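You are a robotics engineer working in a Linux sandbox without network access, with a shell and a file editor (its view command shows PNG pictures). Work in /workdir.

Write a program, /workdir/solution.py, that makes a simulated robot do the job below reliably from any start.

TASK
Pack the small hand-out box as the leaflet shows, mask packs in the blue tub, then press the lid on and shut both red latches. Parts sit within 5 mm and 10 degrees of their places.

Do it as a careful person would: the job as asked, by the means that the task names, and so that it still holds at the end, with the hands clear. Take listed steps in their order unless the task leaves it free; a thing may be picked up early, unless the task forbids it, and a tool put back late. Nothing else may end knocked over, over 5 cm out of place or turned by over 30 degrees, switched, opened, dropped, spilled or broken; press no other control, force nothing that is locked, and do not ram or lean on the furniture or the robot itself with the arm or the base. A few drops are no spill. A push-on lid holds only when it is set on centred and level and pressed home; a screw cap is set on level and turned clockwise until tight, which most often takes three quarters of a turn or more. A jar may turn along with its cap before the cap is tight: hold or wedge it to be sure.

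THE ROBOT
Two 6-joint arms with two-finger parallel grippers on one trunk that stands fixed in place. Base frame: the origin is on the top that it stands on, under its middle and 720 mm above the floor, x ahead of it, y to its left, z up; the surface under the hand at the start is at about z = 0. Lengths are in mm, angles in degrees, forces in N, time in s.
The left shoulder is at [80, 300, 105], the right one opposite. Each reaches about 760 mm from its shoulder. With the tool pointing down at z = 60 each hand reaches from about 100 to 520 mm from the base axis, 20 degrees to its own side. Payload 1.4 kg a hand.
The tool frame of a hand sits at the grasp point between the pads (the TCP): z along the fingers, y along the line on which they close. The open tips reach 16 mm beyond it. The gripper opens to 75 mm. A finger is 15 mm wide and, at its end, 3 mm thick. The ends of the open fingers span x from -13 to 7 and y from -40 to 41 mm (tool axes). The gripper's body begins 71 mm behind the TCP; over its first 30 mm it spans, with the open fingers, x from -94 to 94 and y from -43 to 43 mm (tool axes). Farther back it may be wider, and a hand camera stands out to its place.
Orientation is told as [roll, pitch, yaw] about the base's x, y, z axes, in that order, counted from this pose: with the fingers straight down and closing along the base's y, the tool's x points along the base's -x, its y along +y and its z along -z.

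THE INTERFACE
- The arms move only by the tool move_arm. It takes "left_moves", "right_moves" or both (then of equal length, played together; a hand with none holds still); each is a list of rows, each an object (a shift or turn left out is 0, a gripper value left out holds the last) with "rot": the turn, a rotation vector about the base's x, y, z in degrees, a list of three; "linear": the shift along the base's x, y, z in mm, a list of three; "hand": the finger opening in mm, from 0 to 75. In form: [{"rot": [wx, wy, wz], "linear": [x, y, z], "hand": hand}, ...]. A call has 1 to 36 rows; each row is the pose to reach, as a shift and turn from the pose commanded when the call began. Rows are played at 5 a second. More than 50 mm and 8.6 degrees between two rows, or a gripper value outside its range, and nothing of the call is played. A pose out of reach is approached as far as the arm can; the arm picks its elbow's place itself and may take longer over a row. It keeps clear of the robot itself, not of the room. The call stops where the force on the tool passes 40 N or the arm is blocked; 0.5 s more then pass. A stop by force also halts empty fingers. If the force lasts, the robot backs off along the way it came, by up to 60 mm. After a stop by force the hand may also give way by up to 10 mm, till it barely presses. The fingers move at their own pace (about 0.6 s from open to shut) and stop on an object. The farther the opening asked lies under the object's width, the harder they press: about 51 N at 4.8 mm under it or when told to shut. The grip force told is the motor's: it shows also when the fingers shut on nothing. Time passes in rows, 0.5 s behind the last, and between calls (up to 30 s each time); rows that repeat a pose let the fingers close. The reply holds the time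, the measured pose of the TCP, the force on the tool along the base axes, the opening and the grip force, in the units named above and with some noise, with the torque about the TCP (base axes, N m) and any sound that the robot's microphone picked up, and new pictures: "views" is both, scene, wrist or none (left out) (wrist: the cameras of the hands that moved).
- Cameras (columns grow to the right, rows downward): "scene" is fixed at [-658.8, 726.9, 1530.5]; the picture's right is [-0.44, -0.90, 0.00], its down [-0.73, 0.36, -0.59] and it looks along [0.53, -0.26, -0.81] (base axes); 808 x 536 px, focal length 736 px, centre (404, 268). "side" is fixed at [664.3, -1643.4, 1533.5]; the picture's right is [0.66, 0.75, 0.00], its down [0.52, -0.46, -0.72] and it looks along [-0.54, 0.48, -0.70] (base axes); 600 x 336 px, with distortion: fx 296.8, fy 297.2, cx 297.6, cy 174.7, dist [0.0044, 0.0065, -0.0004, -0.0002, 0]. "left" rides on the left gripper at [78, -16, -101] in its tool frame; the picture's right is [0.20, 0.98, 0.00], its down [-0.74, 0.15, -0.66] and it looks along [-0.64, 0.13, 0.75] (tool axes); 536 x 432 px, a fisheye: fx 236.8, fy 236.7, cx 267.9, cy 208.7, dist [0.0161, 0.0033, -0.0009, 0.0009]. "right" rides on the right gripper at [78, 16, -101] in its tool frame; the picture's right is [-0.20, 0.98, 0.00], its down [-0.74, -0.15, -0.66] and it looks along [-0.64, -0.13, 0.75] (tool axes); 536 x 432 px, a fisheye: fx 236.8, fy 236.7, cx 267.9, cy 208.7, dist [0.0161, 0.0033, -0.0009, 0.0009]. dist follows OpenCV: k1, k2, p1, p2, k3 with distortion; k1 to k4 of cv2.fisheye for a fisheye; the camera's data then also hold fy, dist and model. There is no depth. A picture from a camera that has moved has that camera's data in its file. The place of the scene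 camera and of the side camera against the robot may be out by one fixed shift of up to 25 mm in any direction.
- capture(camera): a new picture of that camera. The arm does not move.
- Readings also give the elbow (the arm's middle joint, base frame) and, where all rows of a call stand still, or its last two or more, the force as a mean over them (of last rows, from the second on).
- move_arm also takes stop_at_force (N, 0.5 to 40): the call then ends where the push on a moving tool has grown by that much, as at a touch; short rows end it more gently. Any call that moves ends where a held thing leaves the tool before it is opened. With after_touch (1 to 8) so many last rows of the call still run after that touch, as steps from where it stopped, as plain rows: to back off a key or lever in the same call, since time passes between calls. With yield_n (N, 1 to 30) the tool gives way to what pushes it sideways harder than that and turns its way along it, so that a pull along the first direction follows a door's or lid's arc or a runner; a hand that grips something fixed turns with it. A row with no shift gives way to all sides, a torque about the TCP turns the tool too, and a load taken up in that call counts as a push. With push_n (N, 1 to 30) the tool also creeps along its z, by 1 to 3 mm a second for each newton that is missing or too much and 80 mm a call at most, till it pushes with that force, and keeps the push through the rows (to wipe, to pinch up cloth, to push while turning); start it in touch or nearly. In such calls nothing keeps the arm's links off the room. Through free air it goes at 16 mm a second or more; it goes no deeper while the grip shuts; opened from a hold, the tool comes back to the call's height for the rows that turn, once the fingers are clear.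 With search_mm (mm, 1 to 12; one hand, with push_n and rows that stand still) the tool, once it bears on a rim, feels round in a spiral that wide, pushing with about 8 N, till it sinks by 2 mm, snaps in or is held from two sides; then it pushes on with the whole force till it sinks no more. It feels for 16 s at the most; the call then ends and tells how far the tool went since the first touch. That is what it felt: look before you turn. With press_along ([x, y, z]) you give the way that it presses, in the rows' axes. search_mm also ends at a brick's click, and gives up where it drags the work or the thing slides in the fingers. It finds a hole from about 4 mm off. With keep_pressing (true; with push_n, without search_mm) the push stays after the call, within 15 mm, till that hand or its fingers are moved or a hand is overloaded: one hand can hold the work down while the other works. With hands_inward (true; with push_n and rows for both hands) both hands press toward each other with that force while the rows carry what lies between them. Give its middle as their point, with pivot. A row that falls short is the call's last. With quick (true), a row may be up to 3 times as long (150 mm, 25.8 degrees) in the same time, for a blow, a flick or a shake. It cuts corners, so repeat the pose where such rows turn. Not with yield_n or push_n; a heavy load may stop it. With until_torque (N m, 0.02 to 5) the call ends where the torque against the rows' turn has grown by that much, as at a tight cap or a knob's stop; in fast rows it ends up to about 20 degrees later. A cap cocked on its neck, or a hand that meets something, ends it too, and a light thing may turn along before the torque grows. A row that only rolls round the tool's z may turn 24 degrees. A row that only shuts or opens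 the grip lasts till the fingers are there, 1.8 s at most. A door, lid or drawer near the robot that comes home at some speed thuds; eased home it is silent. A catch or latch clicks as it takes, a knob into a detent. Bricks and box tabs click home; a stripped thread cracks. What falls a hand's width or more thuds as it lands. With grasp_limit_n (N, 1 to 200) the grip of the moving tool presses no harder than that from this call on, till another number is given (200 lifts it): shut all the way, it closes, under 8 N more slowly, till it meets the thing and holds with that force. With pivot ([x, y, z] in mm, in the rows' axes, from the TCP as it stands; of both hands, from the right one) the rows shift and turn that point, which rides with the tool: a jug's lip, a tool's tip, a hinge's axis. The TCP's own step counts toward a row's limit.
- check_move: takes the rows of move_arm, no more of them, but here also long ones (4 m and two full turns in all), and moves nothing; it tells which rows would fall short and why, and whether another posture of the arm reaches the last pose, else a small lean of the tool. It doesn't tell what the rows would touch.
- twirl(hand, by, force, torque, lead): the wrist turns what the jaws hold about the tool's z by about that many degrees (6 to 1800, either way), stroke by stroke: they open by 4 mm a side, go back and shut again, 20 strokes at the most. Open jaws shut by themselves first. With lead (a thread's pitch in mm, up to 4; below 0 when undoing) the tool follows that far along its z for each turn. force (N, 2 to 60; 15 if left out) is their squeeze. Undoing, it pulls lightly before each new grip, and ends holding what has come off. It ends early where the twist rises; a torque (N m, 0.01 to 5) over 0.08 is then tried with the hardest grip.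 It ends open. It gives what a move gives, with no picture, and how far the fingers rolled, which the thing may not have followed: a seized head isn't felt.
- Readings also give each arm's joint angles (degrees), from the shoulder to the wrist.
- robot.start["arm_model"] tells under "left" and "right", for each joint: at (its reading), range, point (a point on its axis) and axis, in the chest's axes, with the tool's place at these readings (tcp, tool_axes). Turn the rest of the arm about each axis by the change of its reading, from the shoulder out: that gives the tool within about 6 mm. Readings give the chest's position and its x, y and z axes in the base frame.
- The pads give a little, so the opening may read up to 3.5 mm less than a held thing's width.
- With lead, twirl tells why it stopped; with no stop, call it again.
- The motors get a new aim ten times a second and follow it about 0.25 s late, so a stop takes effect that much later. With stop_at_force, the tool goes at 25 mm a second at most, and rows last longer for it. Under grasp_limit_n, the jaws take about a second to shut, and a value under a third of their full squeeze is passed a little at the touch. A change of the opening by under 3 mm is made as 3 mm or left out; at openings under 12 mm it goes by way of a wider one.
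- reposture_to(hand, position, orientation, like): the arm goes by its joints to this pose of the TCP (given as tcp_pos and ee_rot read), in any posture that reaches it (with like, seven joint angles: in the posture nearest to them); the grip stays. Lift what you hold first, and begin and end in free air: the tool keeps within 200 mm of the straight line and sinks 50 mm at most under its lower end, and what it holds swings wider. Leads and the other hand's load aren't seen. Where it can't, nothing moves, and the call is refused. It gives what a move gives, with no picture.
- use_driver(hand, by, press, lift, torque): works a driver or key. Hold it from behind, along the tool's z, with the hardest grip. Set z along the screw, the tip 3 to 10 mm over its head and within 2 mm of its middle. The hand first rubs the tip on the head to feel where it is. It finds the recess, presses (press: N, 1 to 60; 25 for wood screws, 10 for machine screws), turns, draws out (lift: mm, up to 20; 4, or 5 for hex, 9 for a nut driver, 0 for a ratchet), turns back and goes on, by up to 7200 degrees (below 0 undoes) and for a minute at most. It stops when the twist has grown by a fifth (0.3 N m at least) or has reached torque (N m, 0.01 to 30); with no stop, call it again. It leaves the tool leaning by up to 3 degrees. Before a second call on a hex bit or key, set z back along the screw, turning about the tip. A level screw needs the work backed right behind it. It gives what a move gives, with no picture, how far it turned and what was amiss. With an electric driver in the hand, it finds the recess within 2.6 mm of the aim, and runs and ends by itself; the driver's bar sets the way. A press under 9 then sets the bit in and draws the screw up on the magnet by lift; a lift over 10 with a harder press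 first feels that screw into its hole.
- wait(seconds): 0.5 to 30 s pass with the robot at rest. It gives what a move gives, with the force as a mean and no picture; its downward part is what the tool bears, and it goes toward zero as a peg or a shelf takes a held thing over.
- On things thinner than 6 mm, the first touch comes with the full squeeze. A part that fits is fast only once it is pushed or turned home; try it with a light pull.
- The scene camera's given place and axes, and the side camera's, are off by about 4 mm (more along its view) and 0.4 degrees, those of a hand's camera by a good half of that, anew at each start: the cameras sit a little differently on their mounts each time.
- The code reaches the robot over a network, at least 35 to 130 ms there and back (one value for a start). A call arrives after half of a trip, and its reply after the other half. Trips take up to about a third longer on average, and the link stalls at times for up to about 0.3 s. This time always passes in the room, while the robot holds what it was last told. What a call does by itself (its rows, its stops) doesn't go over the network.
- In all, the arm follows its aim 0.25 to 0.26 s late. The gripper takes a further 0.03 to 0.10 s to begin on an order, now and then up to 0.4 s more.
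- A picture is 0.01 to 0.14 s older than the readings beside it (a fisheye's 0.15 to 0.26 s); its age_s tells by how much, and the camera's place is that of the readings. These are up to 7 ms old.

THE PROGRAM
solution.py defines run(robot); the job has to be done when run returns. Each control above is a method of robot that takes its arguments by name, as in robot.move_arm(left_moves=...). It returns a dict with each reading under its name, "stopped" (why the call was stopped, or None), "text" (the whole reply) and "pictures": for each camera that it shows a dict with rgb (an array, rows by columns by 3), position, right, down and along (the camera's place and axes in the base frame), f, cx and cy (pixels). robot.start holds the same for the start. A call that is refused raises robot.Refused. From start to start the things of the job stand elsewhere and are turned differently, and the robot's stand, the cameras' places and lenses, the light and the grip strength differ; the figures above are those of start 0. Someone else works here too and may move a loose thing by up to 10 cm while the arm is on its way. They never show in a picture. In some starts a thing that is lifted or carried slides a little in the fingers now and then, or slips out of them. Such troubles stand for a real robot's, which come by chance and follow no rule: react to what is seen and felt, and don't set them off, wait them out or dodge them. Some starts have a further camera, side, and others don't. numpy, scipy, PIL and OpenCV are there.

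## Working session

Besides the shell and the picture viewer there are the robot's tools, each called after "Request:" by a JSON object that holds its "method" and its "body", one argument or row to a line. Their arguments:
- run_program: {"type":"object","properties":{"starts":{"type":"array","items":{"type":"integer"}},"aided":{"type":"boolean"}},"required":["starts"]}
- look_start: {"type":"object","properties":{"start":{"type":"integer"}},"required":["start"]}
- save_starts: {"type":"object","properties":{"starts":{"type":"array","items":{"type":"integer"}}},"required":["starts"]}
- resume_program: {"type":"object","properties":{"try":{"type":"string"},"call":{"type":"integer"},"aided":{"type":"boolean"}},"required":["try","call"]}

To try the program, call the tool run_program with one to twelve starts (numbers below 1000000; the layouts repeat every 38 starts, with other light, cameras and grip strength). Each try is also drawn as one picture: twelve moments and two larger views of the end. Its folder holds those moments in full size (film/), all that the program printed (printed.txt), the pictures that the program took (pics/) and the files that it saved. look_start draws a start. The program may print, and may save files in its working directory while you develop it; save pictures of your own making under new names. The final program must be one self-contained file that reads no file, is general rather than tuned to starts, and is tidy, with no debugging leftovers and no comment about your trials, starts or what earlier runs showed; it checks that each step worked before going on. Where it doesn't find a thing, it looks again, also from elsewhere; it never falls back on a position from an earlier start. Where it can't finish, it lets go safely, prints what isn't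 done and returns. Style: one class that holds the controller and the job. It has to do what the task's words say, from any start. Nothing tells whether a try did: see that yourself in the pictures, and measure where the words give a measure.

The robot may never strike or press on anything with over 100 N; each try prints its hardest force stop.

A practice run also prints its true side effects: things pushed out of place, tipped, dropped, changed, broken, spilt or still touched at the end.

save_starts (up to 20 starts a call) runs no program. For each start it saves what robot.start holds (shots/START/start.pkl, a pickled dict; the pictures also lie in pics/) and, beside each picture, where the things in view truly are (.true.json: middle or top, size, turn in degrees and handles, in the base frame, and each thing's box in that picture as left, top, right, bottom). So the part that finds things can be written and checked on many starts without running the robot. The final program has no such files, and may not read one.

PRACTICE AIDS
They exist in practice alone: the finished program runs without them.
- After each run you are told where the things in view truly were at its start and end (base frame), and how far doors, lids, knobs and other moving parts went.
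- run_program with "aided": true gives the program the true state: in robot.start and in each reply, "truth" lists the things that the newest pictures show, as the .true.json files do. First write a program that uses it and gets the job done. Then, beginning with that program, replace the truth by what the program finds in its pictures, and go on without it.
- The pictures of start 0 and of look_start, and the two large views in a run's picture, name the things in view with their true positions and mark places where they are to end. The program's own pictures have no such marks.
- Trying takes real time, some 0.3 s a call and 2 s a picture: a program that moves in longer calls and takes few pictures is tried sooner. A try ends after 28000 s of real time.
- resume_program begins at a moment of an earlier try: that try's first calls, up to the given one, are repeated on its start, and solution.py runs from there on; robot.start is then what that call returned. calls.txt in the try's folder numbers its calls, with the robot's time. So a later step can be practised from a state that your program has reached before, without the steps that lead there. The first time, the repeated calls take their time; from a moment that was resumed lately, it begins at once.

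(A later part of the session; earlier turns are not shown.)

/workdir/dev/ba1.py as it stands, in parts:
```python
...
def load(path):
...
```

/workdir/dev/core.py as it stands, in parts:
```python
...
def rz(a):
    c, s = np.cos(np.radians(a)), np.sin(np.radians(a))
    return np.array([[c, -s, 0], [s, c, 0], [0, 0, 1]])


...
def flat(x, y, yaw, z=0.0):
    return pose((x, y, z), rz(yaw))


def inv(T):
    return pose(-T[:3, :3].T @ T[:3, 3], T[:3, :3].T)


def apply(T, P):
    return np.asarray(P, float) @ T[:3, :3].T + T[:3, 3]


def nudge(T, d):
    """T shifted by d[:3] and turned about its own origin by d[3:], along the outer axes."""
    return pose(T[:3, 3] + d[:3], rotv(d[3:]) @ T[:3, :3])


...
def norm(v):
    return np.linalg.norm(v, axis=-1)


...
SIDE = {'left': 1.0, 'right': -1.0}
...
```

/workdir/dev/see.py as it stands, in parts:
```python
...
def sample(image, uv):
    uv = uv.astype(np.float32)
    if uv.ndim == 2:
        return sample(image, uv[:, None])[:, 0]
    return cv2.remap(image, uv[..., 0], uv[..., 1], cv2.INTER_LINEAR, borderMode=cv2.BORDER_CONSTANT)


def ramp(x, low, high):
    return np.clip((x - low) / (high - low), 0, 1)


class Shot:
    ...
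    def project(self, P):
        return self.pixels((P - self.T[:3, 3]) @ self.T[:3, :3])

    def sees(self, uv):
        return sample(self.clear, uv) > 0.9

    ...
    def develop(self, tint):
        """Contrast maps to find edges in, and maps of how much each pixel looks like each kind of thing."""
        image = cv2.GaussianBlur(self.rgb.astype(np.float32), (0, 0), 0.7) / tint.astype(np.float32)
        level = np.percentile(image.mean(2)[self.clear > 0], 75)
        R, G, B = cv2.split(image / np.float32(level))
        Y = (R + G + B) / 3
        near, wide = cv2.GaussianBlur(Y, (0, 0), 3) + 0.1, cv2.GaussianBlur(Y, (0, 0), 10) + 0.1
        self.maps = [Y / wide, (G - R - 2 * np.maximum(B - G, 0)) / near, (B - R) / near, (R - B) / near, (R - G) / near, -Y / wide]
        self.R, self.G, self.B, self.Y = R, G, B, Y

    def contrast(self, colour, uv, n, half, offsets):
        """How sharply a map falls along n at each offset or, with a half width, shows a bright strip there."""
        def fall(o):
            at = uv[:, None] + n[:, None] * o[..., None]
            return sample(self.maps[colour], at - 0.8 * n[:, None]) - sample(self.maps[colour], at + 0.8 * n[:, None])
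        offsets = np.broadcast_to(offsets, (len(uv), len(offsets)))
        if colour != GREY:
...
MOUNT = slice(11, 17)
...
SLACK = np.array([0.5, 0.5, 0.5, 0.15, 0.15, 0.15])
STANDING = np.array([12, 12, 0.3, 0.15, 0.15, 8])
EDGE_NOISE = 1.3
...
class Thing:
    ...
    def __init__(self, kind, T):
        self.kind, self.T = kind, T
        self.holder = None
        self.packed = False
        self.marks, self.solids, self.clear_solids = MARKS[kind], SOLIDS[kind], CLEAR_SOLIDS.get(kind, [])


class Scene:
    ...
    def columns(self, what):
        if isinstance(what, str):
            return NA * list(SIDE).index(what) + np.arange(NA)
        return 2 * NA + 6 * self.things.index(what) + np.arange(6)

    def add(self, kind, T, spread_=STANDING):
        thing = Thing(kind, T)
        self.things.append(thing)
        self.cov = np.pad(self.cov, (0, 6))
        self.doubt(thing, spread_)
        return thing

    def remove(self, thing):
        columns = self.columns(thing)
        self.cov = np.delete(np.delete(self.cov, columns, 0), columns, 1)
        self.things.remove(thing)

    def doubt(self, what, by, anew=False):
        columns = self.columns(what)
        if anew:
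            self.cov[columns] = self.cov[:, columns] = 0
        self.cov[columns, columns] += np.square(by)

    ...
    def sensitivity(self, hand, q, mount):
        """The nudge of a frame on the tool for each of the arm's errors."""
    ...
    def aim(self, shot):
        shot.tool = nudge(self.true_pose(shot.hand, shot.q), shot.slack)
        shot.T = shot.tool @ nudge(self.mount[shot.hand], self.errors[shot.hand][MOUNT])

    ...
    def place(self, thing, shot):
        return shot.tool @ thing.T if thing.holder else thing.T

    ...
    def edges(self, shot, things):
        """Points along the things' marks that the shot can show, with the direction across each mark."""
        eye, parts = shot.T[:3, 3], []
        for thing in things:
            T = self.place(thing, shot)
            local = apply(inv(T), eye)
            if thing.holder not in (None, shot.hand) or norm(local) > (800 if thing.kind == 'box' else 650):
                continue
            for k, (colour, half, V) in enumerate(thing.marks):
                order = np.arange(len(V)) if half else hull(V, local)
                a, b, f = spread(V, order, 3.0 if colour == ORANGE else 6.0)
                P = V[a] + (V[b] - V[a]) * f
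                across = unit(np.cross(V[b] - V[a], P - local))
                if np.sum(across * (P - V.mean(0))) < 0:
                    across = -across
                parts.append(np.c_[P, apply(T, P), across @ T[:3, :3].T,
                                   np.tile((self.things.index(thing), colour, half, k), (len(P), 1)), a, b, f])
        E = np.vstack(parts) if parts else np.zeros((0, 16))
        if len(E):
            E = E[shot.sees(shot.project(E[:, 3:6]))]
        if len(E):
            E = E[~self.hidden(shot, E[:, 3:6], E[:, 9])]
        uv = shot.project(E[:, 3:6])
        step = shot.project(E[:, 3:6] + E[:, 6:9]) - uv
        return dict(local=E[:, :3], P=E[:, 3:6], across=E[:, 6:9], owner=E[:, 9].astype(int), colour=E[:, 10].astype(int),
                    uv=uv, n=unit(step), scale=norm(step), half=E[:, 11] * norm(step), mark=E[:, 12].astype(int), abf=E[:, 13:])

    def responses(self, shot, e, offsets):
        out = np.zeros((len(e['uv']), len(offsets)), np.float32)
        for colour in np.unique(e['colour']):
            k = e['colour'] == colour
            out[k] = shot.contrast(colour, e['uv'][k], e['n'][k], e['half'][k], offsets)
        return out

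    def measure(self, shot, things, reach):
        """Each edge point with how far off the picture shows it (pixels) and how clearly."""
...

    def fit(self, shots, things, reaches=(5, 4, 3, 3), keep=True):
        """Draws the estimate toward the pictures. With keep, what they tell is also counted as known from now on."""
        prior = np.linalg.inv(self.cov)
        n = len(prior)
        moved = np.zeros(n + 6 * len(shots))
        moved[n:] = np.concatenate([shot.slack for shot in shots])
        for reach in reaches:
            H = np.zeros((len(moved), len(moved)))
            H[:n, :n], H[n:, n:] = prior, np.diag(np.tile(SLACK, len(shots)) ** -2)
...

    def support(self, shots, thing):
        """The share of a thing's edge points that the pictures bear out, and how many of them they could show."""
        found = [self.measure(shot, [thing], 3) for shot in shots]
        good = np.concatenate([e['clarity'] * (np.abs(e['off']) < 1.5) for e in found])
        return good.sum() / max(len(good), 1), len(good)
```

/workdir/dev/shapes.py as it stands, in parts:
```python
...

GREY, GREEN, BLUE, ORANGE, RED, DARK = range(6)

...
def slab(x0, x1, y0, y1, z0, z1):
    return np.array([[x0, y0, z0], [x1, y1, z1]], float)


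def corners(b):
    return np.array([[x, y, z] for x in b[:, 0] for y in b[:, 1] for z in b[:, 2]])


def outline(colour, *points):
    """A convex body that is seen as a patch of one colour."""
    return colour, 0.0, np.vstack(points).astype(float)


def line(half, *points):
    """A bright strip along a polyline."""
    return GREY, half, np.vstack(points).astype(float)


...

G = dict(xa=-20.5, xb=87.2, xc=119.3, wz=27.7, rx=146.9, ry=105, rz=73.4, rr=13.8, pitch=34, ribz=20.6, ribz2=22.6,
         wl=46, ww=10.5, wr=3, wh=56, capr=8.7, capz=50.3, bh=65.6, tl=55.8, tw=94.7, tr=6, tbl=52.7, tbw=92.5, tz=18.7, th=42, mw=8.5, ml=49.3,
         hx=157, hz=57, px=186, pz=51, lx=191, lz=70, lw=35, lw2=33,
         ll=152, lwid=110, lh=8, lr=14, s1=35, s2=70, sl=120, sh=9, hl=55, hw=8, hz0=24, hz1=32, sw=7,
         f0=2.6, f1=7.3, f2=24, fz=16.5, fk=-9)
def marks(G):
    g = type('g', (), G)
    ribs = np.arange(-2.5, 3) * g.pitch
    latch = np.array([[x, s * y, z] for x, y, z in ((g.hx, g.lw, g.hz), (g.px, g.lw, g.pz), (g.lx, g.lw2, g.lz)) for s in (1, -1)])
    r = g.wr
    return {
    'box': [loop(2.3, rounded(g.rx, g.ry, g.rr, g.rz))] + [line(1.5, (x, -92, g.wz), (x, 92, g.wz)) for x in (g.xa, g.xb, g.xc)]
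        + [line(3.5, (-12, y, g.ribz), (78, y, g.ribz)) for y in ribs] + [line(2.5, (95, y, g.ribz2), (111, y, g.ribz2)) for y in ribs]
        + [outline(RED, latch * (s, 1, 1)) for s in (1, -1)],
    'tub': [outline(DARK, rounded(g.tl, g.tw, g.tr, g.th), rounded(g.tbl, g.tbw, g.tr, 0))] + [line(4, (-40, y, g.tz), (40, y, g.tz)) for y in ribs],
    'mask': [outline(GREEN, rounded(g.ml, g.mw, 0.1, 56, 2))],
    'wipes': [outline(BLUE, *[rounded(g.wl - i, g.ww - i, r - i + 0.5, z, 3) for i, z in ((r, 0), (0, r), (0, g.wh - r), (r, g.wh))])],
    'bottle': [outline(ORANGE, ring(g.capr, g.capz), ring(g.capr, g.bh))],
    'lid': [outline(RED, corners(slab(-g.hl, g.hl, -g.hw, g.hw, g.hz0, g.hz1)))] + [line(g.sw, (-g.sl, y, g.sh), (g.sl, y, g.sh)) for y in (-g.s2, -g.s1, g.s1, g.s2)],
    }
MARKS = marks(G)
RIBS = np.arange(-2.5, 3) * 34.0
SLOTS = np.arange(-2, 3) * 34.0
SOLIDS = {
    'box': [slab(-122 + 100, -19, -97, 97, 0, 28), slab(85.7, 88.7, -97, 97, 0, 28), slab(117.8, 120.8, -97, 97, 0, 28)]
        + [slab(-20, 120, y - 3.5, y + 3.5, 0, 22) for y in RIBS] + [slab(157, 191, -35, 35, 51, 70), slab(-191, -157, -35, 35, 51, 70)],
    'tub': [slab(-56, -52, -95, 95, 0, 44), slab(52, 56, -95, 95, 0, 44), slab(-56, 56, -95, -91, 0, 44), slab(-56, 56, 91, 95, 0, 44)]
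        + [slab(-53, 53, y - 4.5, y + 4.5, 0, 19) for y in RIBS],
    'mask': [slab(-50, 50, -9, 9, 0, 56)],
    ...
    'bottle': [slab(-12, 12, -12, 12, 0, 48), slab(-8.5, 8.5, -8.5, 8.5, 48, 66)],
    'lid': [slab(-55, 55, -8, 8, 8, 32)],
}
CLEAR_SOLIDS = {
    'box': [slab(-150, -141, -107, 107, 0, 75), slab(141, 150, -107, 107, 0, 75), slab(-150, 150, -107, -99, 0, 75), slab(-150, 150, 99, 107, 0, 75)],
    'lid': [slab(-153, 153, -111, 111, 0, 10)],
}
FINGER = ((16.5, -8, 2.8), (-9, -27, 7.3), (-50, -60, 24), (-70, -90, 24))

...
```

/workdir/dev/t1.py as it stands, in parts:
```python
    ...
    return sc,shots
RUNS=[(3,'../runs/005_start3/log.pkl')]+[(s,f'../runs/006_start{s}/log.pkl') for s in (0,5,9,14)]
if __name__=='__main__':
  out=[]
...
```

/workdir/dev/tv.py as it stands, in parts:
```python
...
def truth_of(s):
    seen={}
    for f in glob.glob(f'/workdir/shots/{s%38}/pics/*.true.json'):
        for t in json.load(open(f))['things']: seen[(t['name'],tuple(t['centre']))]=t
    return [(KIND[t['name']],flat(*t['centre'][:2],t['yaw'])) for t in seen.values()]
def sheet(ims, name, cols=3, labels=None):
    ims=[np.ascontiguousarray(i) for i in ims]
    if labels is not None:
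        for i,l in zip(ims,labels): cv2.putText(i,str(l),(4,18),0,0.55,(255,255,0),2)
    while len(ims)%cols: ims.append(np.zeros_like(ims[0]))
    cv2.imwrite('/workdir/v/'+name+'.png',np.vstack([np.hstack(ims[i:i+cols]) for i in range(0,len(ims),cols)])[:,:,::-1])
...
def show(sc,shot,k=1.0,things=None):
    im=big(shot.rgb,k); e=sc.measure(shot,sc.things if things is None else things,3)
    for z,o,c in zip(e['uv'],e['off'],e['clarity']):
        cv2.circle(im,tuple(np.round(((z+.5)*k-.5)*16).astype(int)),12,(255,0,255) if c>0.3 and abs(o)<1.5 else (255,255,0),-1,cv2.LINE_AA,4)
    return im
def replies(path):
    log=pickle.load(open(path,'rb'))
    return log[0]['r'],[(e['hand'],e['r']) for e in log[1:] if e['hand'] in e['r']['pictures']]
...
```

```bash
cd /workdir/dev; python3 - <<'E'
import re
s=open('shapes.py').read()
s=s.replace("ll=152, lwid=110, lh=8, lr=14, s1=35, s2=70, sl=120, sh=9, hl=55, hw=8, hz0=24, hz1=32, sw=7,",
 "ll=154, lwid=111, lh=6, lr=16, s1=42, s2=78, sl=122, sh=7, hl=62, hw=8, hz0=26, hz1=36, sw=7.5, hi=52, hb=7,")
s=s.replace("""'lid': [outline(RED, corners(slab(-g.hl, g.hl, -g.hw, g.hw, g.hz0, g.hz1)))] + [line(g.sw, (-g.sl, y, g.sh), (g.sl, y, g.sh)) for y in (-g.s2, -g.s1, g.s1, g.s2)],""",
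"""'lid': [outline(RED, corners(slab(-g.hl, g.hl, -g.hw, g.hw, g.hz0, g.hz1)))]
        + [outline(RED, corners(slab(s * g.hi, s * g.hl, -g.hw, g.hw, g.hb, g.hz0))) for s in (1, -1)]
        + [outline(LIGHT, corners(slab(-g.sl, g.sl, y - g.sw, y + g.sw, g.sh, g.sh))) for y in (-g.s2, -g.s1, g.s1, g.s2)],
    'fingers': [(DARK, -1.0, np.array([(7.5, -g.f2, -50), (7.5, -g.f1, g.fk), (7.5, -g.f0, g.fz), (7.5, g.f0, g.fz), (7.5, g.f1, g.fk), (7.5, g.f2, -50)]))],""")
s=s.replace("GREY, GREEN, BLUE, ORANGE, RED, DARK = range(6)","GREY, GREEN, BLUE, ORANGE, RED, DARK, LIGHT = range(7)")
s=s.replace("""    'lid': [slab(-55, 55, -8, 8, 8, 32)],""","""    'lid': [slab(-62, 62, -8, 8, 26, 36), slab(-62, -52, -8, 8, 6, 26), slab(52, 62, -8, 8, 6, 26)],
    'fingers': [slab(0, 0, 0, 0, 0, 0)],""")
open('shapes.py','w').write(s)

s=open('see.py').read()
s=s.replace("""        self.maps = [Y / wide, (G - R - 2 * np.maximum(B - G, 0)) / near, (B - R) / near, (R - B) / near, (R - G) / near, -Y / wide]
        self.R, self.G, self.B, self.Y = R, G, B, Y
""","""        self.maps = [Y / wide, (G - R - 2 * np.maximum(B - G, 0)) / near, (B - R) / near, (R - B) / near, (R - G) / near,
                     -Y / wide, 3 * Y / wide]
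        u, v = (R - G) / (Y + 0.05), (G - B) / (Y + 0.05)
        blue = ramp(-u, 0.08, 0.22) * ramp(-v, 0.03, 0.13)
        self.patches = {GREEN: ramp(-u, 0.2, 0.42) * ramp(v, 0, 0.14) * ramp(Y, 0.15, 0.3),
                        BLUE: blue * ramp(Y, 0.4, 0.6), DARK: blue * ramp(-Y, -0.65, -0.45),
                        ORANGE: ramp(u, 0.28, 0.5) * ramp(v, 0.2, 0.35) * ramp(Y, 0.25, 0.45),
                        RED: ramp(u, 0.35, 0.65) * ramp(-v, -0.3, -0.17)}
""")
# jacobian / shift / seek
old=s[s.index("    def fit(self, shots"):s.index("    def support(")]
new='''    def jacobian(self, shot, e):
        """Pixels that each edge point moves for each unknown; the last six columns are for the shot's own slack."""
        J = np.zeros((len(e['uv']), len(self.cov) + 6))
        arm = self.columns(shot.hand)
        J[:, arm] = -self.slopes(e, shot.T[:3, 3]) @ self.sensitivity(shot.hand, shot.q, self.mount[shot.hand])
        J[:, -6:] = -self.slopes(e, shot.tool[:3, 3])
        for owner in np.unique(e['owner']):
            thing, k = self.things[owner], np.flatnonzero(e['owner'] == owner)
            slopes = self.slopes(e, self.place(thing, shot)[:3, 3])[k]
            if thing.holder:
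                slopes = (slopes.reshape(-1, 3) @ shot.tool[:3, :3]).reshape(-1, 6)
                J[np.ix_(k, np.setdiff1d(np.arange(J.shape[1]), arm[MOUNT]))] = 0
            J[np.ix_(k, self.columns(thing))] = slopes
        return J

    def shift(self, step):
        for hand in SIDE:
            self.errors[hand] = self.errors[hand] + step[self.columns(hand)]
        for thing in self.things:
            thing.T = nudge(thing.T, step[self.columns(thing)])

    def state(self):
        return dict(self.errors), list(self.things), [thing.T for thing in self.things], self.cov.copy()

    def restore(self, state):
        self.errors, self.things, self.cov = dict(state[0]), list(state[1]), state[3].copy()
        for thing, T in zip(self.things, state[2]):
            thing.T = T

    def seek(self, shot, things):
        """Searches all that is still in doubt for the best match with one picture, and goes there."""
        self.aim(shot)
        e = self.edges(shot, things)
        if len(e['uv']) < 12:
            return
        offsets = np.arange(-40, 40.1, 0.5)
        found = np.minimum(self.responses(shot, e, offsets), np.where(e['colour'] == GREY, 0.15, 0.4)[:, None])
        found = cv2.GaussianBlur(found, (0, 1), 2.5)
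        found[:, [0, -1]] = 0
        L = np.linalg.cholesky(self.cov)
        U, S, V = (part[..., :8] if i < 2 else part[:8] for i, part in enumerate(np.linalg.svd(self.jacobian(shot, e)[:, :-6] @ L, False)))
        rng, rows = np.random.default_rng(0), np.arange(len(found))
        tries = np.vstack([np.zeros(8), rng.normal(size=(5000, 8))])
        for width in 0.55 ** np.arange(1, 8):
            at = np.clip(np.round(2 * (tries @ (U * S).T - offsets[0])).astype(int), 0, len(offsets) - 1)
            best = tries[np.argsort(0.05 * np.sum(tries ** 2, 1) - found[rows, at].sum(1))[:40]]
            tries = np.vstack([best, best[rng.integers(0, 40, 1500)] + rng.normal(size=(1500, 8)) * width])
        self.shift(L @ V.T @ best[0])
        self.aim(shot)

    def fit(self, shots, things, reaches=(5, 4, 3, 3), keep=True):
        """Draws the estimate toward the pictures. With keep, what they tell is also counted as known from now on."""
        prior = np.linalg.inv(self.cov)
        n = len(prior)
        moved = np.concatenate([np.zeros(n)] + [shot.slack for shot in shots])
        for reach in reaches:
            H = np.zeros((len(moved), len(moved)))
            H[:n, :n], H[n:, n:] = prior, np.diag(np.tile(SLACK, len(shots)) ** -2)
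            pull = -H @ moved
            for i, shot in enumerate(shots):
                self.aim(shot)
                e = shot.e = self.measure(shot, things, reach)
                J, k = self.jacobian(shot, e), np.r_[:n, n + 6 * i + np.arange(6)]
                weight = e['w'] = e['clarity'] / (1 + (e['off'] / (0.45 * reach)) ** 2) ** 2 / EDGE_NOISE ** 2
                H[np.ix_(k, k)] += J.T @ (J * weight[:, None])
                pull[k] += J.T @ (weight * e['off'])
            step = np.linalg.solve(H, pull)
            moved += step
            self.shift(step)
            for i, shot in enumerate(shots):
                shot.slack = moved[n + 6 * i:n + 6 * i + 6].copy()
                self.aim(shot)
        if keep:
            self.cov = np.linalg.inv(H)[:n, :n]

'''
s=s.replace(old,new)
s=s.replace("""            E = E[shot.sees(shot.project(E[:, 3:6]))]""","""            E = E[shot.sees(shot.project(E[:, 3:6])) | (E[:, 11] < 0)]""")
open('see.py','w').write(s)
E
cat > find.py <<'E'
from see import *

# ---------------------------------------------------------------- finding things

CELL = 3.0
GRID = np.stack(np.meshgrid(np.arange(0, 790, CELL), np.arange(-790, 850, CELL), indexing='ij'), -1)
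# What each kind shows from above: colour, height, half length, half width.
TOPS = {'mask': (GREEN, 56, 49, 8.5), 'wipes': (BLUE, 54, 46, 10), 'bottle': (ORANGE, 59, 9, 9),
        'tub': (DARK, 35, 55, 94), 'lid': (RED, 30, 62, 9)}
COUNTS = {'tub': 1, 'lid': 1, 'mask': 5, 'wipes': 5, 'bottle': 5}


def plan_view(shots, colour, z, grow=0):
    """One colour's map of the level z, as the shots agree on it."""
    P = np.dstack([GRID, np.full(GRID.shape[:2], z)])
    total, weights = 0, 0.03
    for shot in shots:
        uv, away = shot.project(P), norm(P - shot.T[:3, 3])
        weight = sample(shot.clear, uv) * (300 / np.maximum(away, 250)) ** 2 * (shot.T[2, 3] - z) / away
        patch = sample(shot.patches[colour] * shot.clear, uv)
        if grow:
            patch = cv2.dilate(cv2.blur(patch, (5, 5)), cv2.getStructuringElement(cv2.MORPH_ELLIPSE, (grow, grow)))
        total, weights = total + weight * patch, weights + weight
    return (total / weights).astype(np.float32)


def peaks(scores, yaws, apart, count, least):
    """The best places in a stack of score maps, one map for each yaw."""
    best, which, out = np.max(scores, 0), np.argmax(scores, 0), []
    while len(out) < count and best.max() > least:
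        at = np.unravel_index(np.argmax(best), best.shape)
        out.append((best[at], flat(*GRID[at], yaws[which[at]])))
        best[norm(GRID - GRID[at]) < apart] = 0
    return out


def patch_places(shots, colour, z, length, width, count):
    """Places where a rectangle of one colour stands out at the level z."""
    view, yaws = plan_view(shots, colour, z), np.arange(0, 180, 180 if length == width else 5)
    n = int((np.hypot(length, width) + 12) / CELL)
    around = np.stack(np.meshgrid(*[np.arange(-n, n + 1) * CELL] * 2, indexing='ij'), -1)
    scores = []
    for yaw in yaws:
        outside = np.max(np.abs(around @ rz(yaw)[:2, :2]) - (length, width), -1)
        inner, rim = ramp(-outside, 0, 3), ramp(outside, 1, 4) * (outside < 12)
        scores.append(cv2.filter2D(view, -1, inner / inner.sum() - 0.7 * rim / rim.sum(), borderType=cv2.BORDER_CONSTANT))
    return peaks(scores, yaws, max(min(length, width) + 12, 0.6 * length), count, 0.15)


def box_places(shots):
    """Places with a red latch at either end."""
    view = cv2.GaussianBlur(plan_view(shots, RED, 62, 9), (0, 0), 4)
    yaws = np.arange(0, 180, 2)
    ends = [[sample(view, (GRID - GRID[0, 0] + s * 175 * rz(yaw)[:2, 0])[..., ::-1] / CELL) for s in (1, -1)] for yaw in yaws]
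    return peaks([np.sqrt(a * b) for a, b in ends], yaws, 50, 3, 0.1)


class Finder(Scene):
    """A scene that can also find its things."""

    def richest(self, shots, things):
        for shot in shots:
            self.aim(shot)
        counts = [np.sum(self.edges(shot, things)['scale']) for shot in shots]
        return [shots[i] for i in np.argsort(counts)[::-1] if counts[i] > 0]

    def find_box(self, shots):
        """Finds the box, and with it the greater part of the arms' errors."""
        before, tried = self.state(), []
        for _, T in box_places(shots):
            for turn in (0, 180):
                box = self.add('box', T @ flat(0, 0, turn), [15, 15, 0.3, 0.1, 0.1, 4])
                loose, good = self.cov.copy(), self.richest(shots, [box])[:8]
                for shot in good:
                    shot.slack = np.zeros(6)
                    self.seek(shot, [box])
                    if shot is good[0]:
                        self.seek(shot, [box])
                    self.fit([shot], [box], (5, 4, 3), keep=self.support([shot], box)[0] > 0.4)
                self.cov = loose
                self.fit(good, [box], (4, 3), keep=False)
                tried.append((self.support(good, box)[0], self.state()))
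                self.restore(before)
            if max(score for score, _ in tried) > 0.6:
                break
        print('box', [round(float(s), 2) for s, _ in tried])
        if not tried:
            return None
        score, state = max(tried, key=lambda found: found[0])
        if score < 0.4:
            return None
        self.restore(state)
        for shot in shots:
            shot.slack = np.zeros(6)
            self.aim(shot)
        return self.things[-1]

    def clashes(self, thing):
        middle = apply(thing.T, np.mean(thing.solids, (0, 1)))
        for other in self.things:
            if other is not thing and not other.holder:
                at, bounds = apply(inv(other.T), middle), np.vstack(other.solids + other.clear_solids)
                if np.all((at > bounds.min(0) - 8)[:2] & (at < bounds.max(0) + 8)[:2]):
                    return True
        return False

    def find(self, shots, kind):
        """Adds the things of a kind that are still missing, as far as the shots show them."""
        missing = COUNTS[kind] - sum(thing.kind == kind for thing in self.things)
        found = []
        for score, T in patch_places(shots, *TOPS[kind], COUNTS[kind] + 4) if missing else []:
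            before = self.state()
            thing = self.add(kind, T, STANDING / (2, 2, 1, 1, 1, 2))
            good = [] if self.clashes(thing) else self.richest(shots, [thing])[:5]
            if good:
                slack = [shot.slack for shot in good]
                self.fit(good, [thing], (6, 4, 3), keep=False)
                found.append((score + self.support(good, thing)[0], thing.T, score))
                for shot, old in zip(good, slack):
                    shot.slack = old
            self.restore(before)
        found.sort(key=lambda f: -f[0])
        print(kind, [(round(float(f[2]), 2), round(float(f[0] - f[2]), 2)) for f in found])
        for score, T, _ in found:
            if missing and score > 0.75:
                thing = self.add(kind, T)
                if self.clashes(thing):
                    self.remove(thing)
                else:
                    missing -= 1
        for shot in shots:
            self.aim(shot)
E
cat > t2.py <<'E'
from tv import *
from find import *
RUNS=[(3,'../runs/005_start3/log.pkl')]+[(s,f'../runs/006_start{s}/log.pkl') for s in (0,5,9,14)]
def solve(s,path):
    start,rs=replies(path); sc=Finder(start); shots=[sc.shot(h,r) for h,r in rs]
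    sc.find_box(shots)
    for k in COUNTS: sc.find(shots,k)
    sc.fit(shots,sc.things,(5,4,3,3),keep=False)
    return sc,shots
def compare(sc,s):
    tr=truth_of(s); A=[];B=[]
    for k,T in tr:
        c=[t for t in sc.things if t.kind==k]
        t=min(c,key=lambda t:norm(t.T[:3,3]-T[:3,3])) if c else None
        if t is None or norm(t.T[:3,3]-T[:3,3])>45: print('  MISSED',k,T[:2,3]); continue
        A.append(t.T[:2,3]);B.append(T[:2,3])
    A,B=np.array(A),np.array(B); a,b=A-A.mean(0),B-B.mean(0); ang=np.degrees(np.arctan2(np.sum(a[:,0]*b[:,1]-a[:,1]*b[:,0]),np.sum(a*b)))
    print('  shift',A.mean(0)-B.mean(0),'turn %.2f'%ang,'res',norm(a@rz(ang)[:2,:2].T-b).round(1))
if __name__=='__main__':
  for s,path in RUNS:
    t0=time.time(); sc,shots=solve(s,path); print(s,round(time.time()-t0,1)); compare(sc,s)
E
python3 t2.py
```

```text
box [0.4, 0.75]
tub [(0.61, 0.94), (0.41, 0.13), (0.41, 0.08), (0.28, 0.16), (0.28, 0.14)]
lid [(0.51, 0.7), (0.36, 0.51), (0.34, 0.19)]
mask [(0.91, 0.97), (0.87, 0.98), (0.78, 0.99), (0.8, 0.96), (0.8, 0.95), (0.61, 0.65), (0.6, 0.66), (0.59, 0.61), (0.59, 0.57)]
wipes [(0.81, 0.95), (0.8, 0.91), (0.67, 0.81), (0.48, 0.79), (0.56, 0.49), (0.54, 0.41), (0.52, 0.41), (0.51, 0.39), (0.48, 0.2)]
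bottle [(0.85, 1.0), (0.84, 1.0), (0.86, 0.98), (0.7, 0.99), (0.54, 0.98), (0.19, 0.39)]
3 11.1
  MISSED wipes [ 406. -567.]
  shift [ 3.27 -0.43] turn -0.25 res [0.7 0.8 0.6 0.2 1.6 1.2 1.2 1.4 1.4 0.9 1.7 3.5 0.8 1.8 1.1]
box [0.04, 0.02, 0.91, 0.46]
tub [(0.78, 1.0), (0.48, 0.56), (0.51, 0.53), (0.24, 0.13), (0.24, 0.09)]
lid [(0.76, 0.86), (0.6, 0.71), (0.52, 0.72), (0.38, 0.53)]
mask [(0.87, 1.0), (0.84, 0.99), (0.92, 0.86), (0.57, 0.97), (0.58, 0.83), (0.61, 0.58), (0.58, 0.59), (0.57, 0.59), (0.6, 0.53)]
wipes [(0.74, 0.83), (0.76, 0.77), (0.65, 0.8), (0.75, 0.68), (0.75, 0.64), (0.52, 0.48), (0.59, 0.4), (0.52, 0.32), (0.54, 0.29)]
bottle [(0.74, 1.0), (0.72, 1.0), (0.71, 1.0), (0.7, 1.0), (0.64, 1.0), (0.19, 0.45)]
0 8.9
  MISSED mask [181. 653.]
  shift [2.62 1.41] turn -0.13 res [1.  1.2 2.5 2.2 2.6 2.6 1.2 0.8 3.3 0.2 1.2 0.4 0.6 1.6 2.6]
box [0.84, 0.44]
tub [(0.72, 0.98), (0.45, 0.25), (0.44, 0.16), (0.32, 0.22), (0.3, 0.17)]
lid [(0.7, 0.72), (0.46, 0.57), (0.45, 0.56)]
mask [(0.89, 0.98), (0.85, 0.97), (0.82, 0.97), (0.77, 0.97), (0.77, 0.98), (0.59, 0.65), (0.57, 0.59), (0.56, 0.6), (0.57, 0.58)]
wipes [(0.89, 0.85), (0.87, 0.84), (0.81, 0.82), (0.86, 0.75), (0.6, 1.0), (0.6, 0.53), (0.6, 0.47), (0.6, 0.34), (0.6, 0.29)]
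bottle [(0.9, 1.0), (0.74, 1.0), (0.72, 1.0), (0.7, 1.0), (0.63, 1.0), (0.17, 1.0)]
5 8.1
  shift [-0.56 -1.89] turn -0.22 res [1.3 2.4 1.7 2.4 2.2 0.4 0.4 1.4 0.6 3.  2.7 1.7 1.3 2.1 3.3 2. ]
box [0.5, 0.88]
tub [(0.73, 0.99), (0.44, 0.57), (0.49, 0.51), (0.25, 0.19), (0.22, 0.13)]
lid [(0.83, 0.81), (0.62, 0.8), (0.6, 0.71), (0.33, 0.66)]
mask [(0.95, 1.0), (0.95, 0.99), (0.92, 1.0), (0.92, 1.0), (0.81, 0.99), (0.65, 0.67), (0.64, 0.66), (0.64, 0.6), (0.62, 0.59)]
wipes [(0.86, 0.81), (0.78, 0.88), (0.91, 0.7), (0.89, 0.72), (0.64, 0.57), (0.66, 0.35), (0.59, 0.37), (0.63, 0.32), (0.65, 0.24)]
bottle [(0.88, 1.0), (0.85, 1.0), (0.83, 1.0), (0.83, 0.99), (0.74, 1.0), (0.26, 0.9)]
9 9.5
  MISSED wipes [ 262. -447.]
  shift [ 4.72 -1.27] turn -0.10 res [0.9 1.6 4.7 0.9 0.3 0.8 0.6 1.2 3.  3.5 2.3 1.6 0.6 3.4 4.1]
box [0.51, 0.88]
tub [(0.75, 0.85), (0.41, 0.44), (0.44, 0.37), (0.24, 0.19), (0.26, 0.05)]
lid [(0.75, 0.86), (0.5, 0.71), (0.5, 0.7), (0.3, 0.2)]
mask [(0.95, 1.0), (0.89, 0.99), (0.57, 0.97), (0.64, 0.7), (0.42, 0.83), (0.56, 0.69), (0.61, 0.6), (0.61, 0.6), (0.34, 0.61)]
wipes [(0.89, 0.8), (0.89, 0.8), (0.83, 0.83), (0.86, 0.75), (0.82, 0.72), (0.64, 0.54), (0.62, 0.4), (0.6, 0.4), (0.61, 0.36)]
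bottle [(0.89, 1.0), (0.86, 1.0), (0.84, 1.0), (0.84, 1.0), (0.8, 1.0)]
14 6.9
  MISSED mask [200. 795.]
  MISSED mask [145. 683.]
  shift [5.48 2.22] turn 0.18 res [0.8 1.4 1.4 1.2 1.2 0.6 0.6 0.9 2.2 1.9 1.6 0.7 7.6 1.2]
```

```bash
cd /workdir/dev; python3 - <<'E'
s=open('find.py').read()
old=s[s.index("    def clashes("):s.index("    def find(self")]
new='''    def clashes(self, thing):
        """Whether a thing would share table room with another."""
        low, high = thing.bounds
        points = apply(thing.T, low + (high - low) * (0.12 + 0.19 * np.indices((5, 5, 5)).reshape(3, -1).T))
        for other in self.things:
            if other is not thing and not other.holder:
                at = apply(inv(other.T), points)
                if np.all((at > other.bounds[0]) & (at < other.bounds[1]), 1).any():
                    return True
        return False

'''
s=s.replace(old,new)
s=s.replace("COUNTS[kind] + 4)","3 * COUNTS[kind] + 2)")
open('find.py','w').write(s)
s=open('see.py').read()
s=s.replace("""CLEAR_SOLIDS.get(kind, [])
""","""CLEAR_SOLIDS.get(kind, [])
        self.bounds = BOUNDS[kind]
""")
open('see.py','w').write(s)
s=open('shapes.py').read()
s=s.replace("FINGER = ","""BOUNDS = {kind: np.array([np.min(SOLIDS[kind] + CLEAR_SOLIDS.get(kind, []), (0, 1)), np.max(SOLIDS[kind] + CLEAR_SOLIDS.get(kind, []), (0, 1))])
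          for kind in SOLIDS}
BOUNDS['box'] = slab(-150, 150, -107, 107, 0, 75)
FINGER = """,1)
open('shapes.py','w').write(s)
E
cat > gfit.py <<'E'
from t2 import *
import shapes
def pinned(s,path):
    sc,shots=solve(s,path)
    for k,T in truth_of(s):
        c=[t for t in sc.things if t.kind==k]
        t=min(c,key=lambda t:norm(t.T[:3,3]-T[:3,3])) if c else None
        if t is None or norm(t.T[:3,3]-T[:3,3])>45: continue
        t.goal=T
    pins=[t for t in sc.things if hasattr(t,'goal')]
    A=np.array([t.T[:2,3] for t in pins]);B=np.array([t.goal[:2,3] for t in pins])
    d=np.r_[B.mean(0)-A.mean(0),0]
    for h in SIDE: sc.errors[h][6:9]+=d
    for t in sc.things: t.T=nudge(t.T,np.r_[d,0,0,0])
    for t in pins: t.T=t.goal; sc.doubt(t,[.35,.35,.05,.05,.05,.35],True)
    for h in SIDE:
        f=sc.add('fingers',np.eye(4),[.01]*6); f.holder=h
    return sc,shots
def vis(sc,sh): return [t for t in sc.things if t.kind!='fingers' or sh.width<1]
def gstep(data,G,names,sig):
    M0=marks(G); D={}
    for n in names:
        G2=dict(G); G2[n]+=0.1; M1=marks(G2)
        D[n]={k:[(b[2]-a[2])*10 for a,b in zip(M0[k],M1[k])] for k in M0}
    m=len(names); HH=np.diag(np.array(sig,float)**-2); gg=np.zeros(m)
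    for sc,shots in data:
        for t in sc.things: t.marks=M0[t.kind]
        use=[sh for sh in shots if sh.width<1] or shots
        th=vis(sc,use[0])
        sc.fit(use,th,(4,3),keep=False)
        n=len(sc.cov); N=n+6*len(use); H=np.zeros((N+m,N+m)); H[:n,:n]=np.linalg.inv(sc.cov); H[n:N,n:N]=np.diag(np.tile(SLACK,len(use))**-2); g=np.zeros(N+m)
        for i,sh in enumerate(use):
            e=sc.measure(sh,th,4); J=sc.jacobian(sh,e); JG=np.zeros((len(J),m))
            for o in np.unique(e['owner']):
                t=sc.things[o]; R=sc.place(t,sh)[:3,:3]
                for mk in np.unique(e['mark'][e['owner']==o]):
                    k=np.flatnonzero((e['owner']==o)&(e['mark']==mk)); a,b,f=e['abf'][k].T; a=a.astype(int);b=b.astype(int)
                    for j,nm in enumerate(names):
                        dV=D[nm][t.kind][mk]
                        if np.any(dV): JG[k,j]=np.sum(((dV[a]*(1-f[:,None])+dV[b]*f[:,None])@R.T)*e['across'][k],1)*e['scale'][k]
            J=np.hstack([J,JG]); w=e['clarity']/(1+(e['off']/1.8)**2)**2/1.3**2; k=np.r_[:n,n+6*i+np.arange(6),N+np.arange(m)]
            H[np.ix_(k,k)]+=J.T@(J*w[:,None]); g[N:]+=JG.T@(w*e['off'])
        S=H[N:,N:]-H[N:,:N]@np.linalg.solve(H[:N,:N],H[:N,N:]); HH+=0.5*S+0.5*H[N:,N:]; gg+=g[N:]
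    st=np.linalg.solve(HH,gg)
    for n,d in zip(names,st): G[n]=round(float(G[n]+d),2)
    return np.sqrt(np.diag(np.linalg.inv(HH)))
if __name__=='__main__':
    import io,contextlib
    with contextlib.redirect_stdout(io.StringIO()): data=[pinned(*r) for r in RUNS]
    for sc,shots in data:
        for sh in shots: sh.patches=None
    names='xa xb xc wz rx ry rz ribz ribz2 wl ww wr wh capr capz bh tl tw tbl tbw tz th mw ml hx hz px pz lx lz lw lw2 s1 s2 sl sh hl hw hz0 hz1 sw hi f0 f1 f2 fz'.split()
    G0=dict(G)
    for it in range(7): sd=gstep(data,G,names,[2]*len(names))
    print(', '.join(f'{n} {G0[n]}->{G[n]:.1f}' for n in names))
    for sc,shots in data:
        print({k:np.round(np.mean([sc.support(shots,t)[0] for t in sc.things if t.kind==k]),2) for k in MARKS})
        for h in SIDE: print('  ',sc.errors[h][:20],sc.errors[h][20:]*100)
    pickle.dump(G,open('G.pkl','wb'))
    sc,shots=data[0]; sheet([show(sc,shots[i],1.7,vis(sc,shots[i])) for i in (13,26,27,28)],'a',2)
E
time python3 gfit.py
```

```text
xa -20.5->-20.6, xb 87.2->87.2, xc 119.3->119.3, wz 27.7->28.2, rx 146.9->146.7, ry 105->105.0, rz 73.4->73.9, ribz 20.6->19.8, ribz2 22.6->23.3, wl 46->45.8, ww 10.5->10.1, wr 3->4.2, wh 56->58.0, capr 8.7->8.7, capz 50.3->50.8, bh 65.6->65.7, tl 55.8->55.5, tw 94.7->94.5, tbl 52.7->52.9, tbw 92.5->92.4, tz 18.7->18.0, th 42->41.9, mw 8.5->8.5, ml 49.3->49.6, hx 157->157.7, hz 57->60.3, px 186->184.5, pz 51->51.7, lx 191->190.0, lz 70->68.3, lw 35->33.8, lw2 33->29.6, s1 42->40.8, s2 78->76.6, sl 122->121.8, sh 7->8.0, hl 62->58.4, hw 8->7.3, hz0 26->28.8, hz1 36->33.8, sw 7.5->7.7, hi 52->50.7, f0 2.6->1.6, f1 7.3->6.2, f2 24->23.2, fz 16.5->17.1
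{'box': np.float64(0.83), 'tub': np.float64(0.95), 'mask': np.float64(0.96), 'wipes': np.float64(0.87), 'bottle': np.float64(0.98), 'lid': np.float64(0.87), 'fingers': np.float64(0.06)}
   [-0.41  0.49  1.18  3.29 -0.27  0.1  18.44 -0.44 -4.1   0.   -0.82 -1.11  1.22  0.19 -0.15 -0.09 -0.05  0.05  0.27  0.04] [ 0.33 -0.05 -0.21 -0.97  0.89 -0.36]
   [ -0.98   0.82   0.95  -4.14  -2.84  -0.21 -12.06  -2.22   3.29  -0.29  -0.78   0.77   1.61  -1.49  -0.16  -0.3   -0.06   0.01  -0.19   0.32] [ 0.39  0.41  0.04  0.29 -0.06 -0.57]
{'box': np.float64(0.93), 'tub': np.float64(0.98), 'mask': np.float64(0.95), 'wipes': np.float64(0.77), 'bottle': np.float64(1.0), 'lid': np.float64(0.88), 'fingers': np.float64(0.97)}
   [ 0.07  0.91 -3.06  2.31 -0.03  3.15  0.36  3.34 -5.05  0.31 -0.78 -2.55  2.87  5.29 -0.19 -0.13 -0.14 -0.05  0.06  0.41] [-0.47 -0.14  1.92 -0.19 -0.06 -0.22]
   [ 0.63  0.18 -2.32  2.48  1.99  0.42  1.34  0.98 -3.08 -0.28 -0.34 -3.75 -4.4   7.65 -0.19 -0.5  -0.2  -0.06  0.02  0.32] [-0.48 -0.11  0.65 -0.02 -0.14 -0.14]
{'box': np.float64(0.87), 'tub': np.float64(0.98), 'mask': np.float64(0.97), 'wipes': np.float64(0.84), 'bottle': np.float64(1.0), 'lid': np.float64(0.73), 'fingers': np.float64(0.92)}
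   [ 0.39  0.4  -2.56  1.5   1.56  1.53 -2.77  0.17 -0.02  0.69 -0.58  1.55  2.02  2.14 -0.16 -0.15 -0.09 -0.03  0.05  0.66] [-0.48 -0.18  2.27 -0.14  0.   -0.08]
   [ 0.1   0.19 -2.13  0.51 -0.07 -1.36 -5.95  0.09 -1.18 -0.25 -0.53 -3.48  1.06  9.23 -0.01 -0.15 -0.77 -0.06  0.01  0.38] [-0.52 -0.01  0.76 -0.12  0.01 -0.11]
{'box': np.float64(0.89), 'tub': np.float64(0.98), 'mask': np.float64(0.95), 'wipes': np.float64(0.69), 'bottle': np.float64(0.86), 'lid': np.float64(0.9), 'fingers': np.float64(0.7)}
   [-0.08  0.33 -1.82 -0.12 -0.03 -1.75 -7.03 -0.99  0.3   0.5  -0.51 -2.46  1.94  3.24 -0.06  0.1   0.27  0.03  0.03  0.49] [-0.2  -0.    1.25 -0.14 -0.11 -0.12]
   [-0.12  0.17 -2.28  1.69 -0.47  1.97 -1.48 -1.95 -1.95 -0.4  -0.57 -3.97 -1.99  6.51 -0.42 -0.26 -0.51 -0.06 -0.01  0.38] [-0.51 -0.08  0.77  0.03 -0.37 -0.08]
{'box': np.float64(0.9), 'tub': np.float64(0.91), 'mask': np.float64(0.99), 'wipes': np.float64(0.81), 'bottle': np.float64(1.0), 'lid': np.float64(0.89), 'fingers': np.float64(0.94)}
   [-0.06  1.03 -2.35  4.03  0.78 -3.23  7.73 -4.15 -3.73 -0.   -1.21 -1.7   3.87  5.35  0.03  0.13  0.13 -0.05  0.02  0.47] [-0.75 -0.08  1.11 -0.3   0.19 -0.01]
   [ 0.82  0.89 -1.83  0.17  3.3  -0.04 -6.18  3.94 -2.15  0.15 -1.17  2.6  -0.6   1.7  -0.17 -0.47 -0.45 -0.03  0.02  0.31] [-0.26 -0.08  0.71 -0.07 -0.15 -0.15]
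real	1m36.516s
user	2m37.549s
sys	0m3.081s
```

View /workdir/v/a.png

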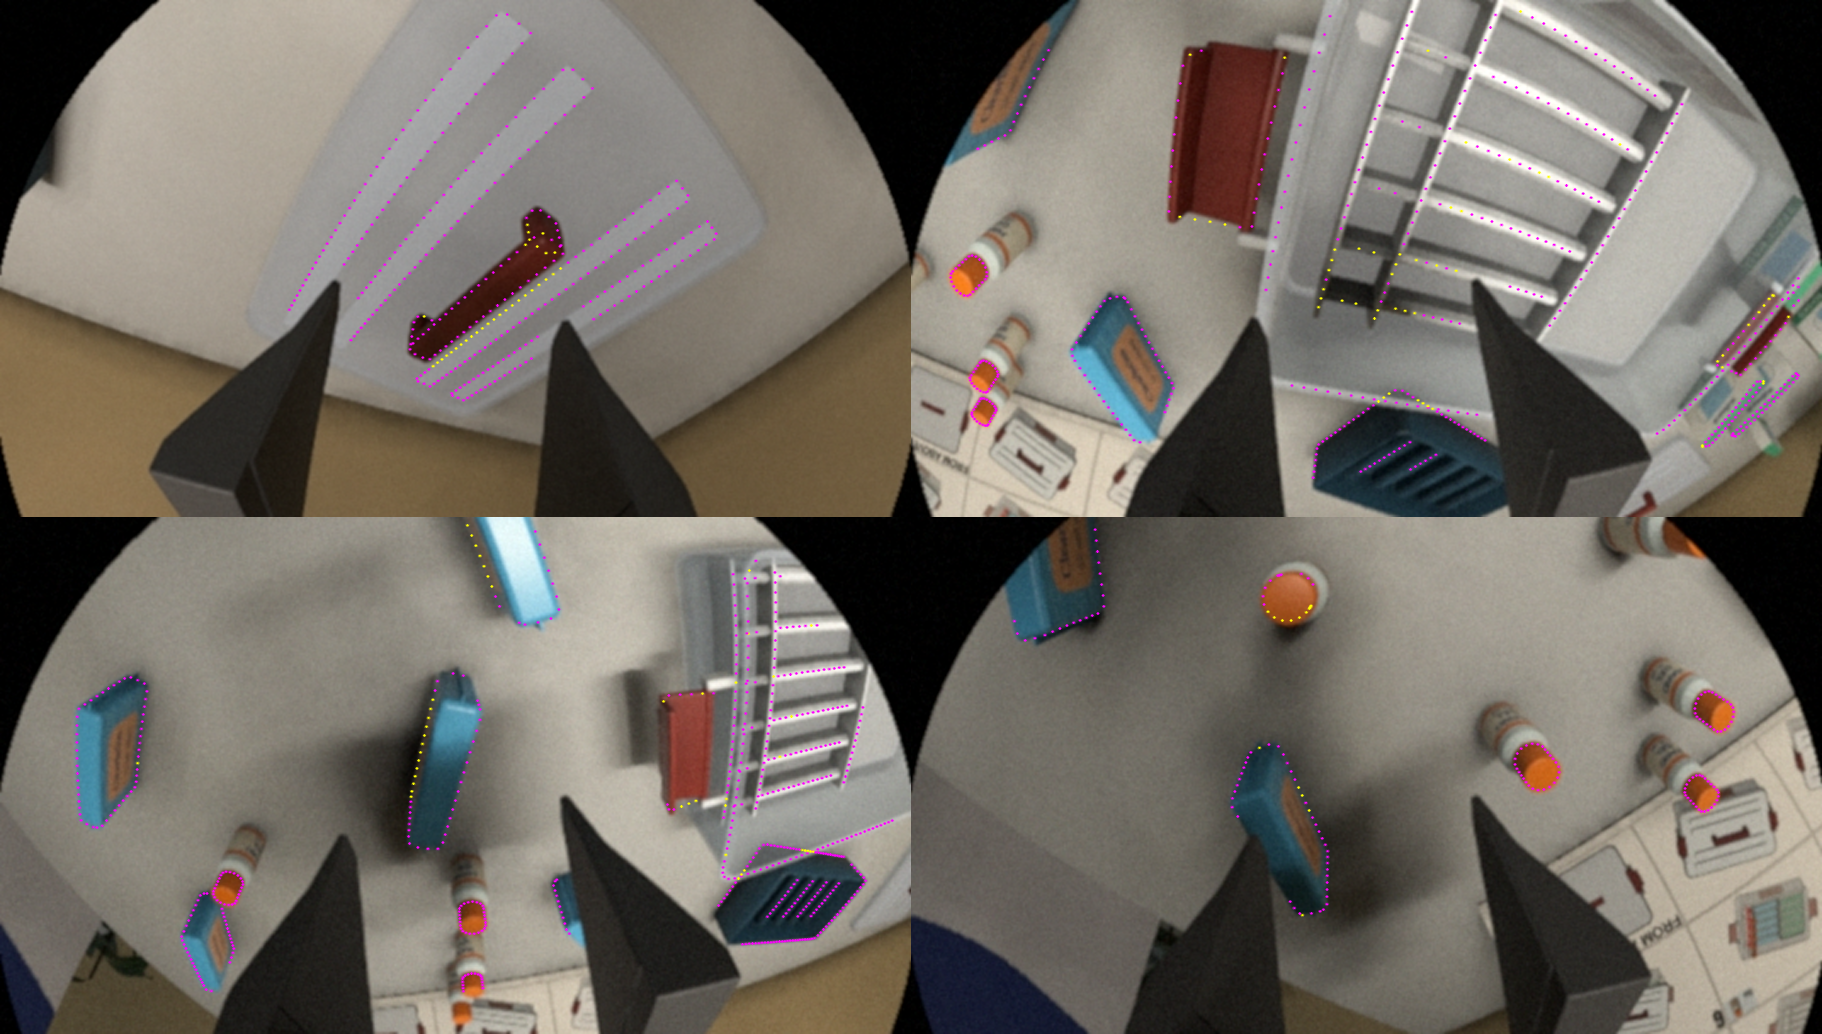

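```bash
cd /workdir/dev; python3 - <<'E'
import pickle,re
G=pickle.load(open('G.pkl','rb'))
G.update(wh=57,ww=10.3,f0=2.6,f1=7.3,f2=24,fz=16.5,hx=158,hz=59)
s=open('shapes.py').read()
a=s.index('G = dict(');b=s.index('def marks')
s=s[:a]+'G = dict('+', '.join(f'{k}={round(v,1)}' for k,v in G.items())+')\n'+s[b:]
s=s.replace("slab(-62, 62, -8, 8, 26, 36), slab(-62, -52, -8, 8, 6, 26), slab(52, 62, -8, 8, 6, 26)","slab(-59, 59, -7.5, 7.5, 27, 35), slab(-59, -51, -7.5, 7.5, 8, 27), slab(51, 59, -7.5, 7.5, 8, 27)")
open('shapes.py','w').write(s)
E
sed -i "s/'lid': (RED, 30, 62, 9)/'lid': (RED, 31, 59, 8.5)/" find.py
cat > a.py <<'E'
from gfit import *
import io,contextlib
ims=[]
for r in RUNS[1:]:
    with contextlib.redirect_stdout(io.StringIO()): sc,shots=pinned(*r)
    th=[t for t in sc.things if t.kind!='fingers']
    sc.fit(shots,th,(5,4,3,3,3),keep=True)
    for h in SIDE:
        c=sc.columns(h); print(sc.errors[h][:20],sc.errors[h][20:]*100,'sd mount',np.sqrt(np.diag(sc.cov)[c[MOUNT]]))
        sh=[x for x in shots if x.hand==h][1]
        ims.append(show(sc,sh,3,[t for t in sc.things if t.kind=='fingers'])[480:912,570:1040])
sheet(ims,'a',4)
E
python3 a.py
```

```text
[ 0.12  0.67 -1.18  0.69  0.01  3.03  0.25  3.16 -4.8   0.32 -0.8  -2.21  2.87 -1.39 -0.14 -0.12 -0.27 -0.07  0.02  0.35] [-0.52 -0.14  1.43 -0.09  0.04 -0.2 ] sd mount [0.44 0.58 1.44 0.07 0.08 0.23]
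[ 0.54 -0.21 -0.16  0.69  1.95 -0.03  1.31  1.27 -3.88 -0.29 -0.26 -3.91 -2.98 -0.32 -0.08 -0.42  0.13 -0.06  0.01  0.19] [-0.53 -0.09  0.15 -0.02  0.01 -0.12] sd mount [0.56 0.61 1.46 0.08 0.09 0.23]
[ 0.47 -0.19 -1.01  0.51  1.61  1.46 -1.4  -0.38 -0.64  0.61 -0.36  1.14  1.88 -2.36 -0.18 -0.07 -0.15 -0.05  0.02  0.47] [-0.45 -0.13  1.39 -0.05  0.1  -0.07] sd mount [0.45 0.59 1.45 0.07 0.08 0.23]
[ 0.09 -0.03  0.42 -1.76 -0.08 -1.95 -6.09  0.34 -0.59 -0.25 -0.44 -3.19  2.67 -0.05  0.05 -0.16 -0.2  -0.07  0.    0.34] [-0.62 -0.02  0.41 -0.04  0.14 -0.08] sd mount [0.43 0.59 1.46 0.07 0.08 0.23]
[-0.06  0.17 -0.76 -0.94 -0.03 -2.06 -6.15 -1.24 -1.12  0.38 -0.52 -2.24  1.12 -1.44 -0.07  0.08 -0.04  0.01  0.01  0.37] [-0.11 -0.08  0.9  -0.05  0.16 -0.14] sd mount [0.42 0.58 1.45 0.07 0.08 0.23]
[-0.17 -0.06  0.18 -0.46 -0.56  1.38 -1.75 -1.98 -0.84 -0.33 -0.59 -4.04 -0.48 -1.27 -0.35 -0.22  0.03 -0.07 -0.    0.37] [-0.54 -0.1   0.34  0.01  0.05 -0.06] sd mount [0.44 0.59 1.45 0.08 0.08 0.23]
[-0.11  0.76 -0.65  2.62  0.76 -3.48  7.78 -4.41 -3.53  0.04 -1.14 -1.48  3.57 -1.05  0.05  0.15 -0.07 -0.07  0.01  0.37] [-0.74 -0.2   0.66 -0.11  0.22  0.01] sd mount [0.46 0.58 1.43 0.07 0.08 0.23]
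[ 0.68  0.77 -1.36 -0.12  3.19 -0.62 -6.77  4.12 -2.98  0.26 -1.22  1.64  1.08  0.16 -0.03 -0.37 -0.03 -0.06  0.01  0.08] [-0.4  -0.02  0.06 -0.07  0.03 -0.11] sd mount [0.66 0.69 1.47 0.1  0.1  0.24]
```

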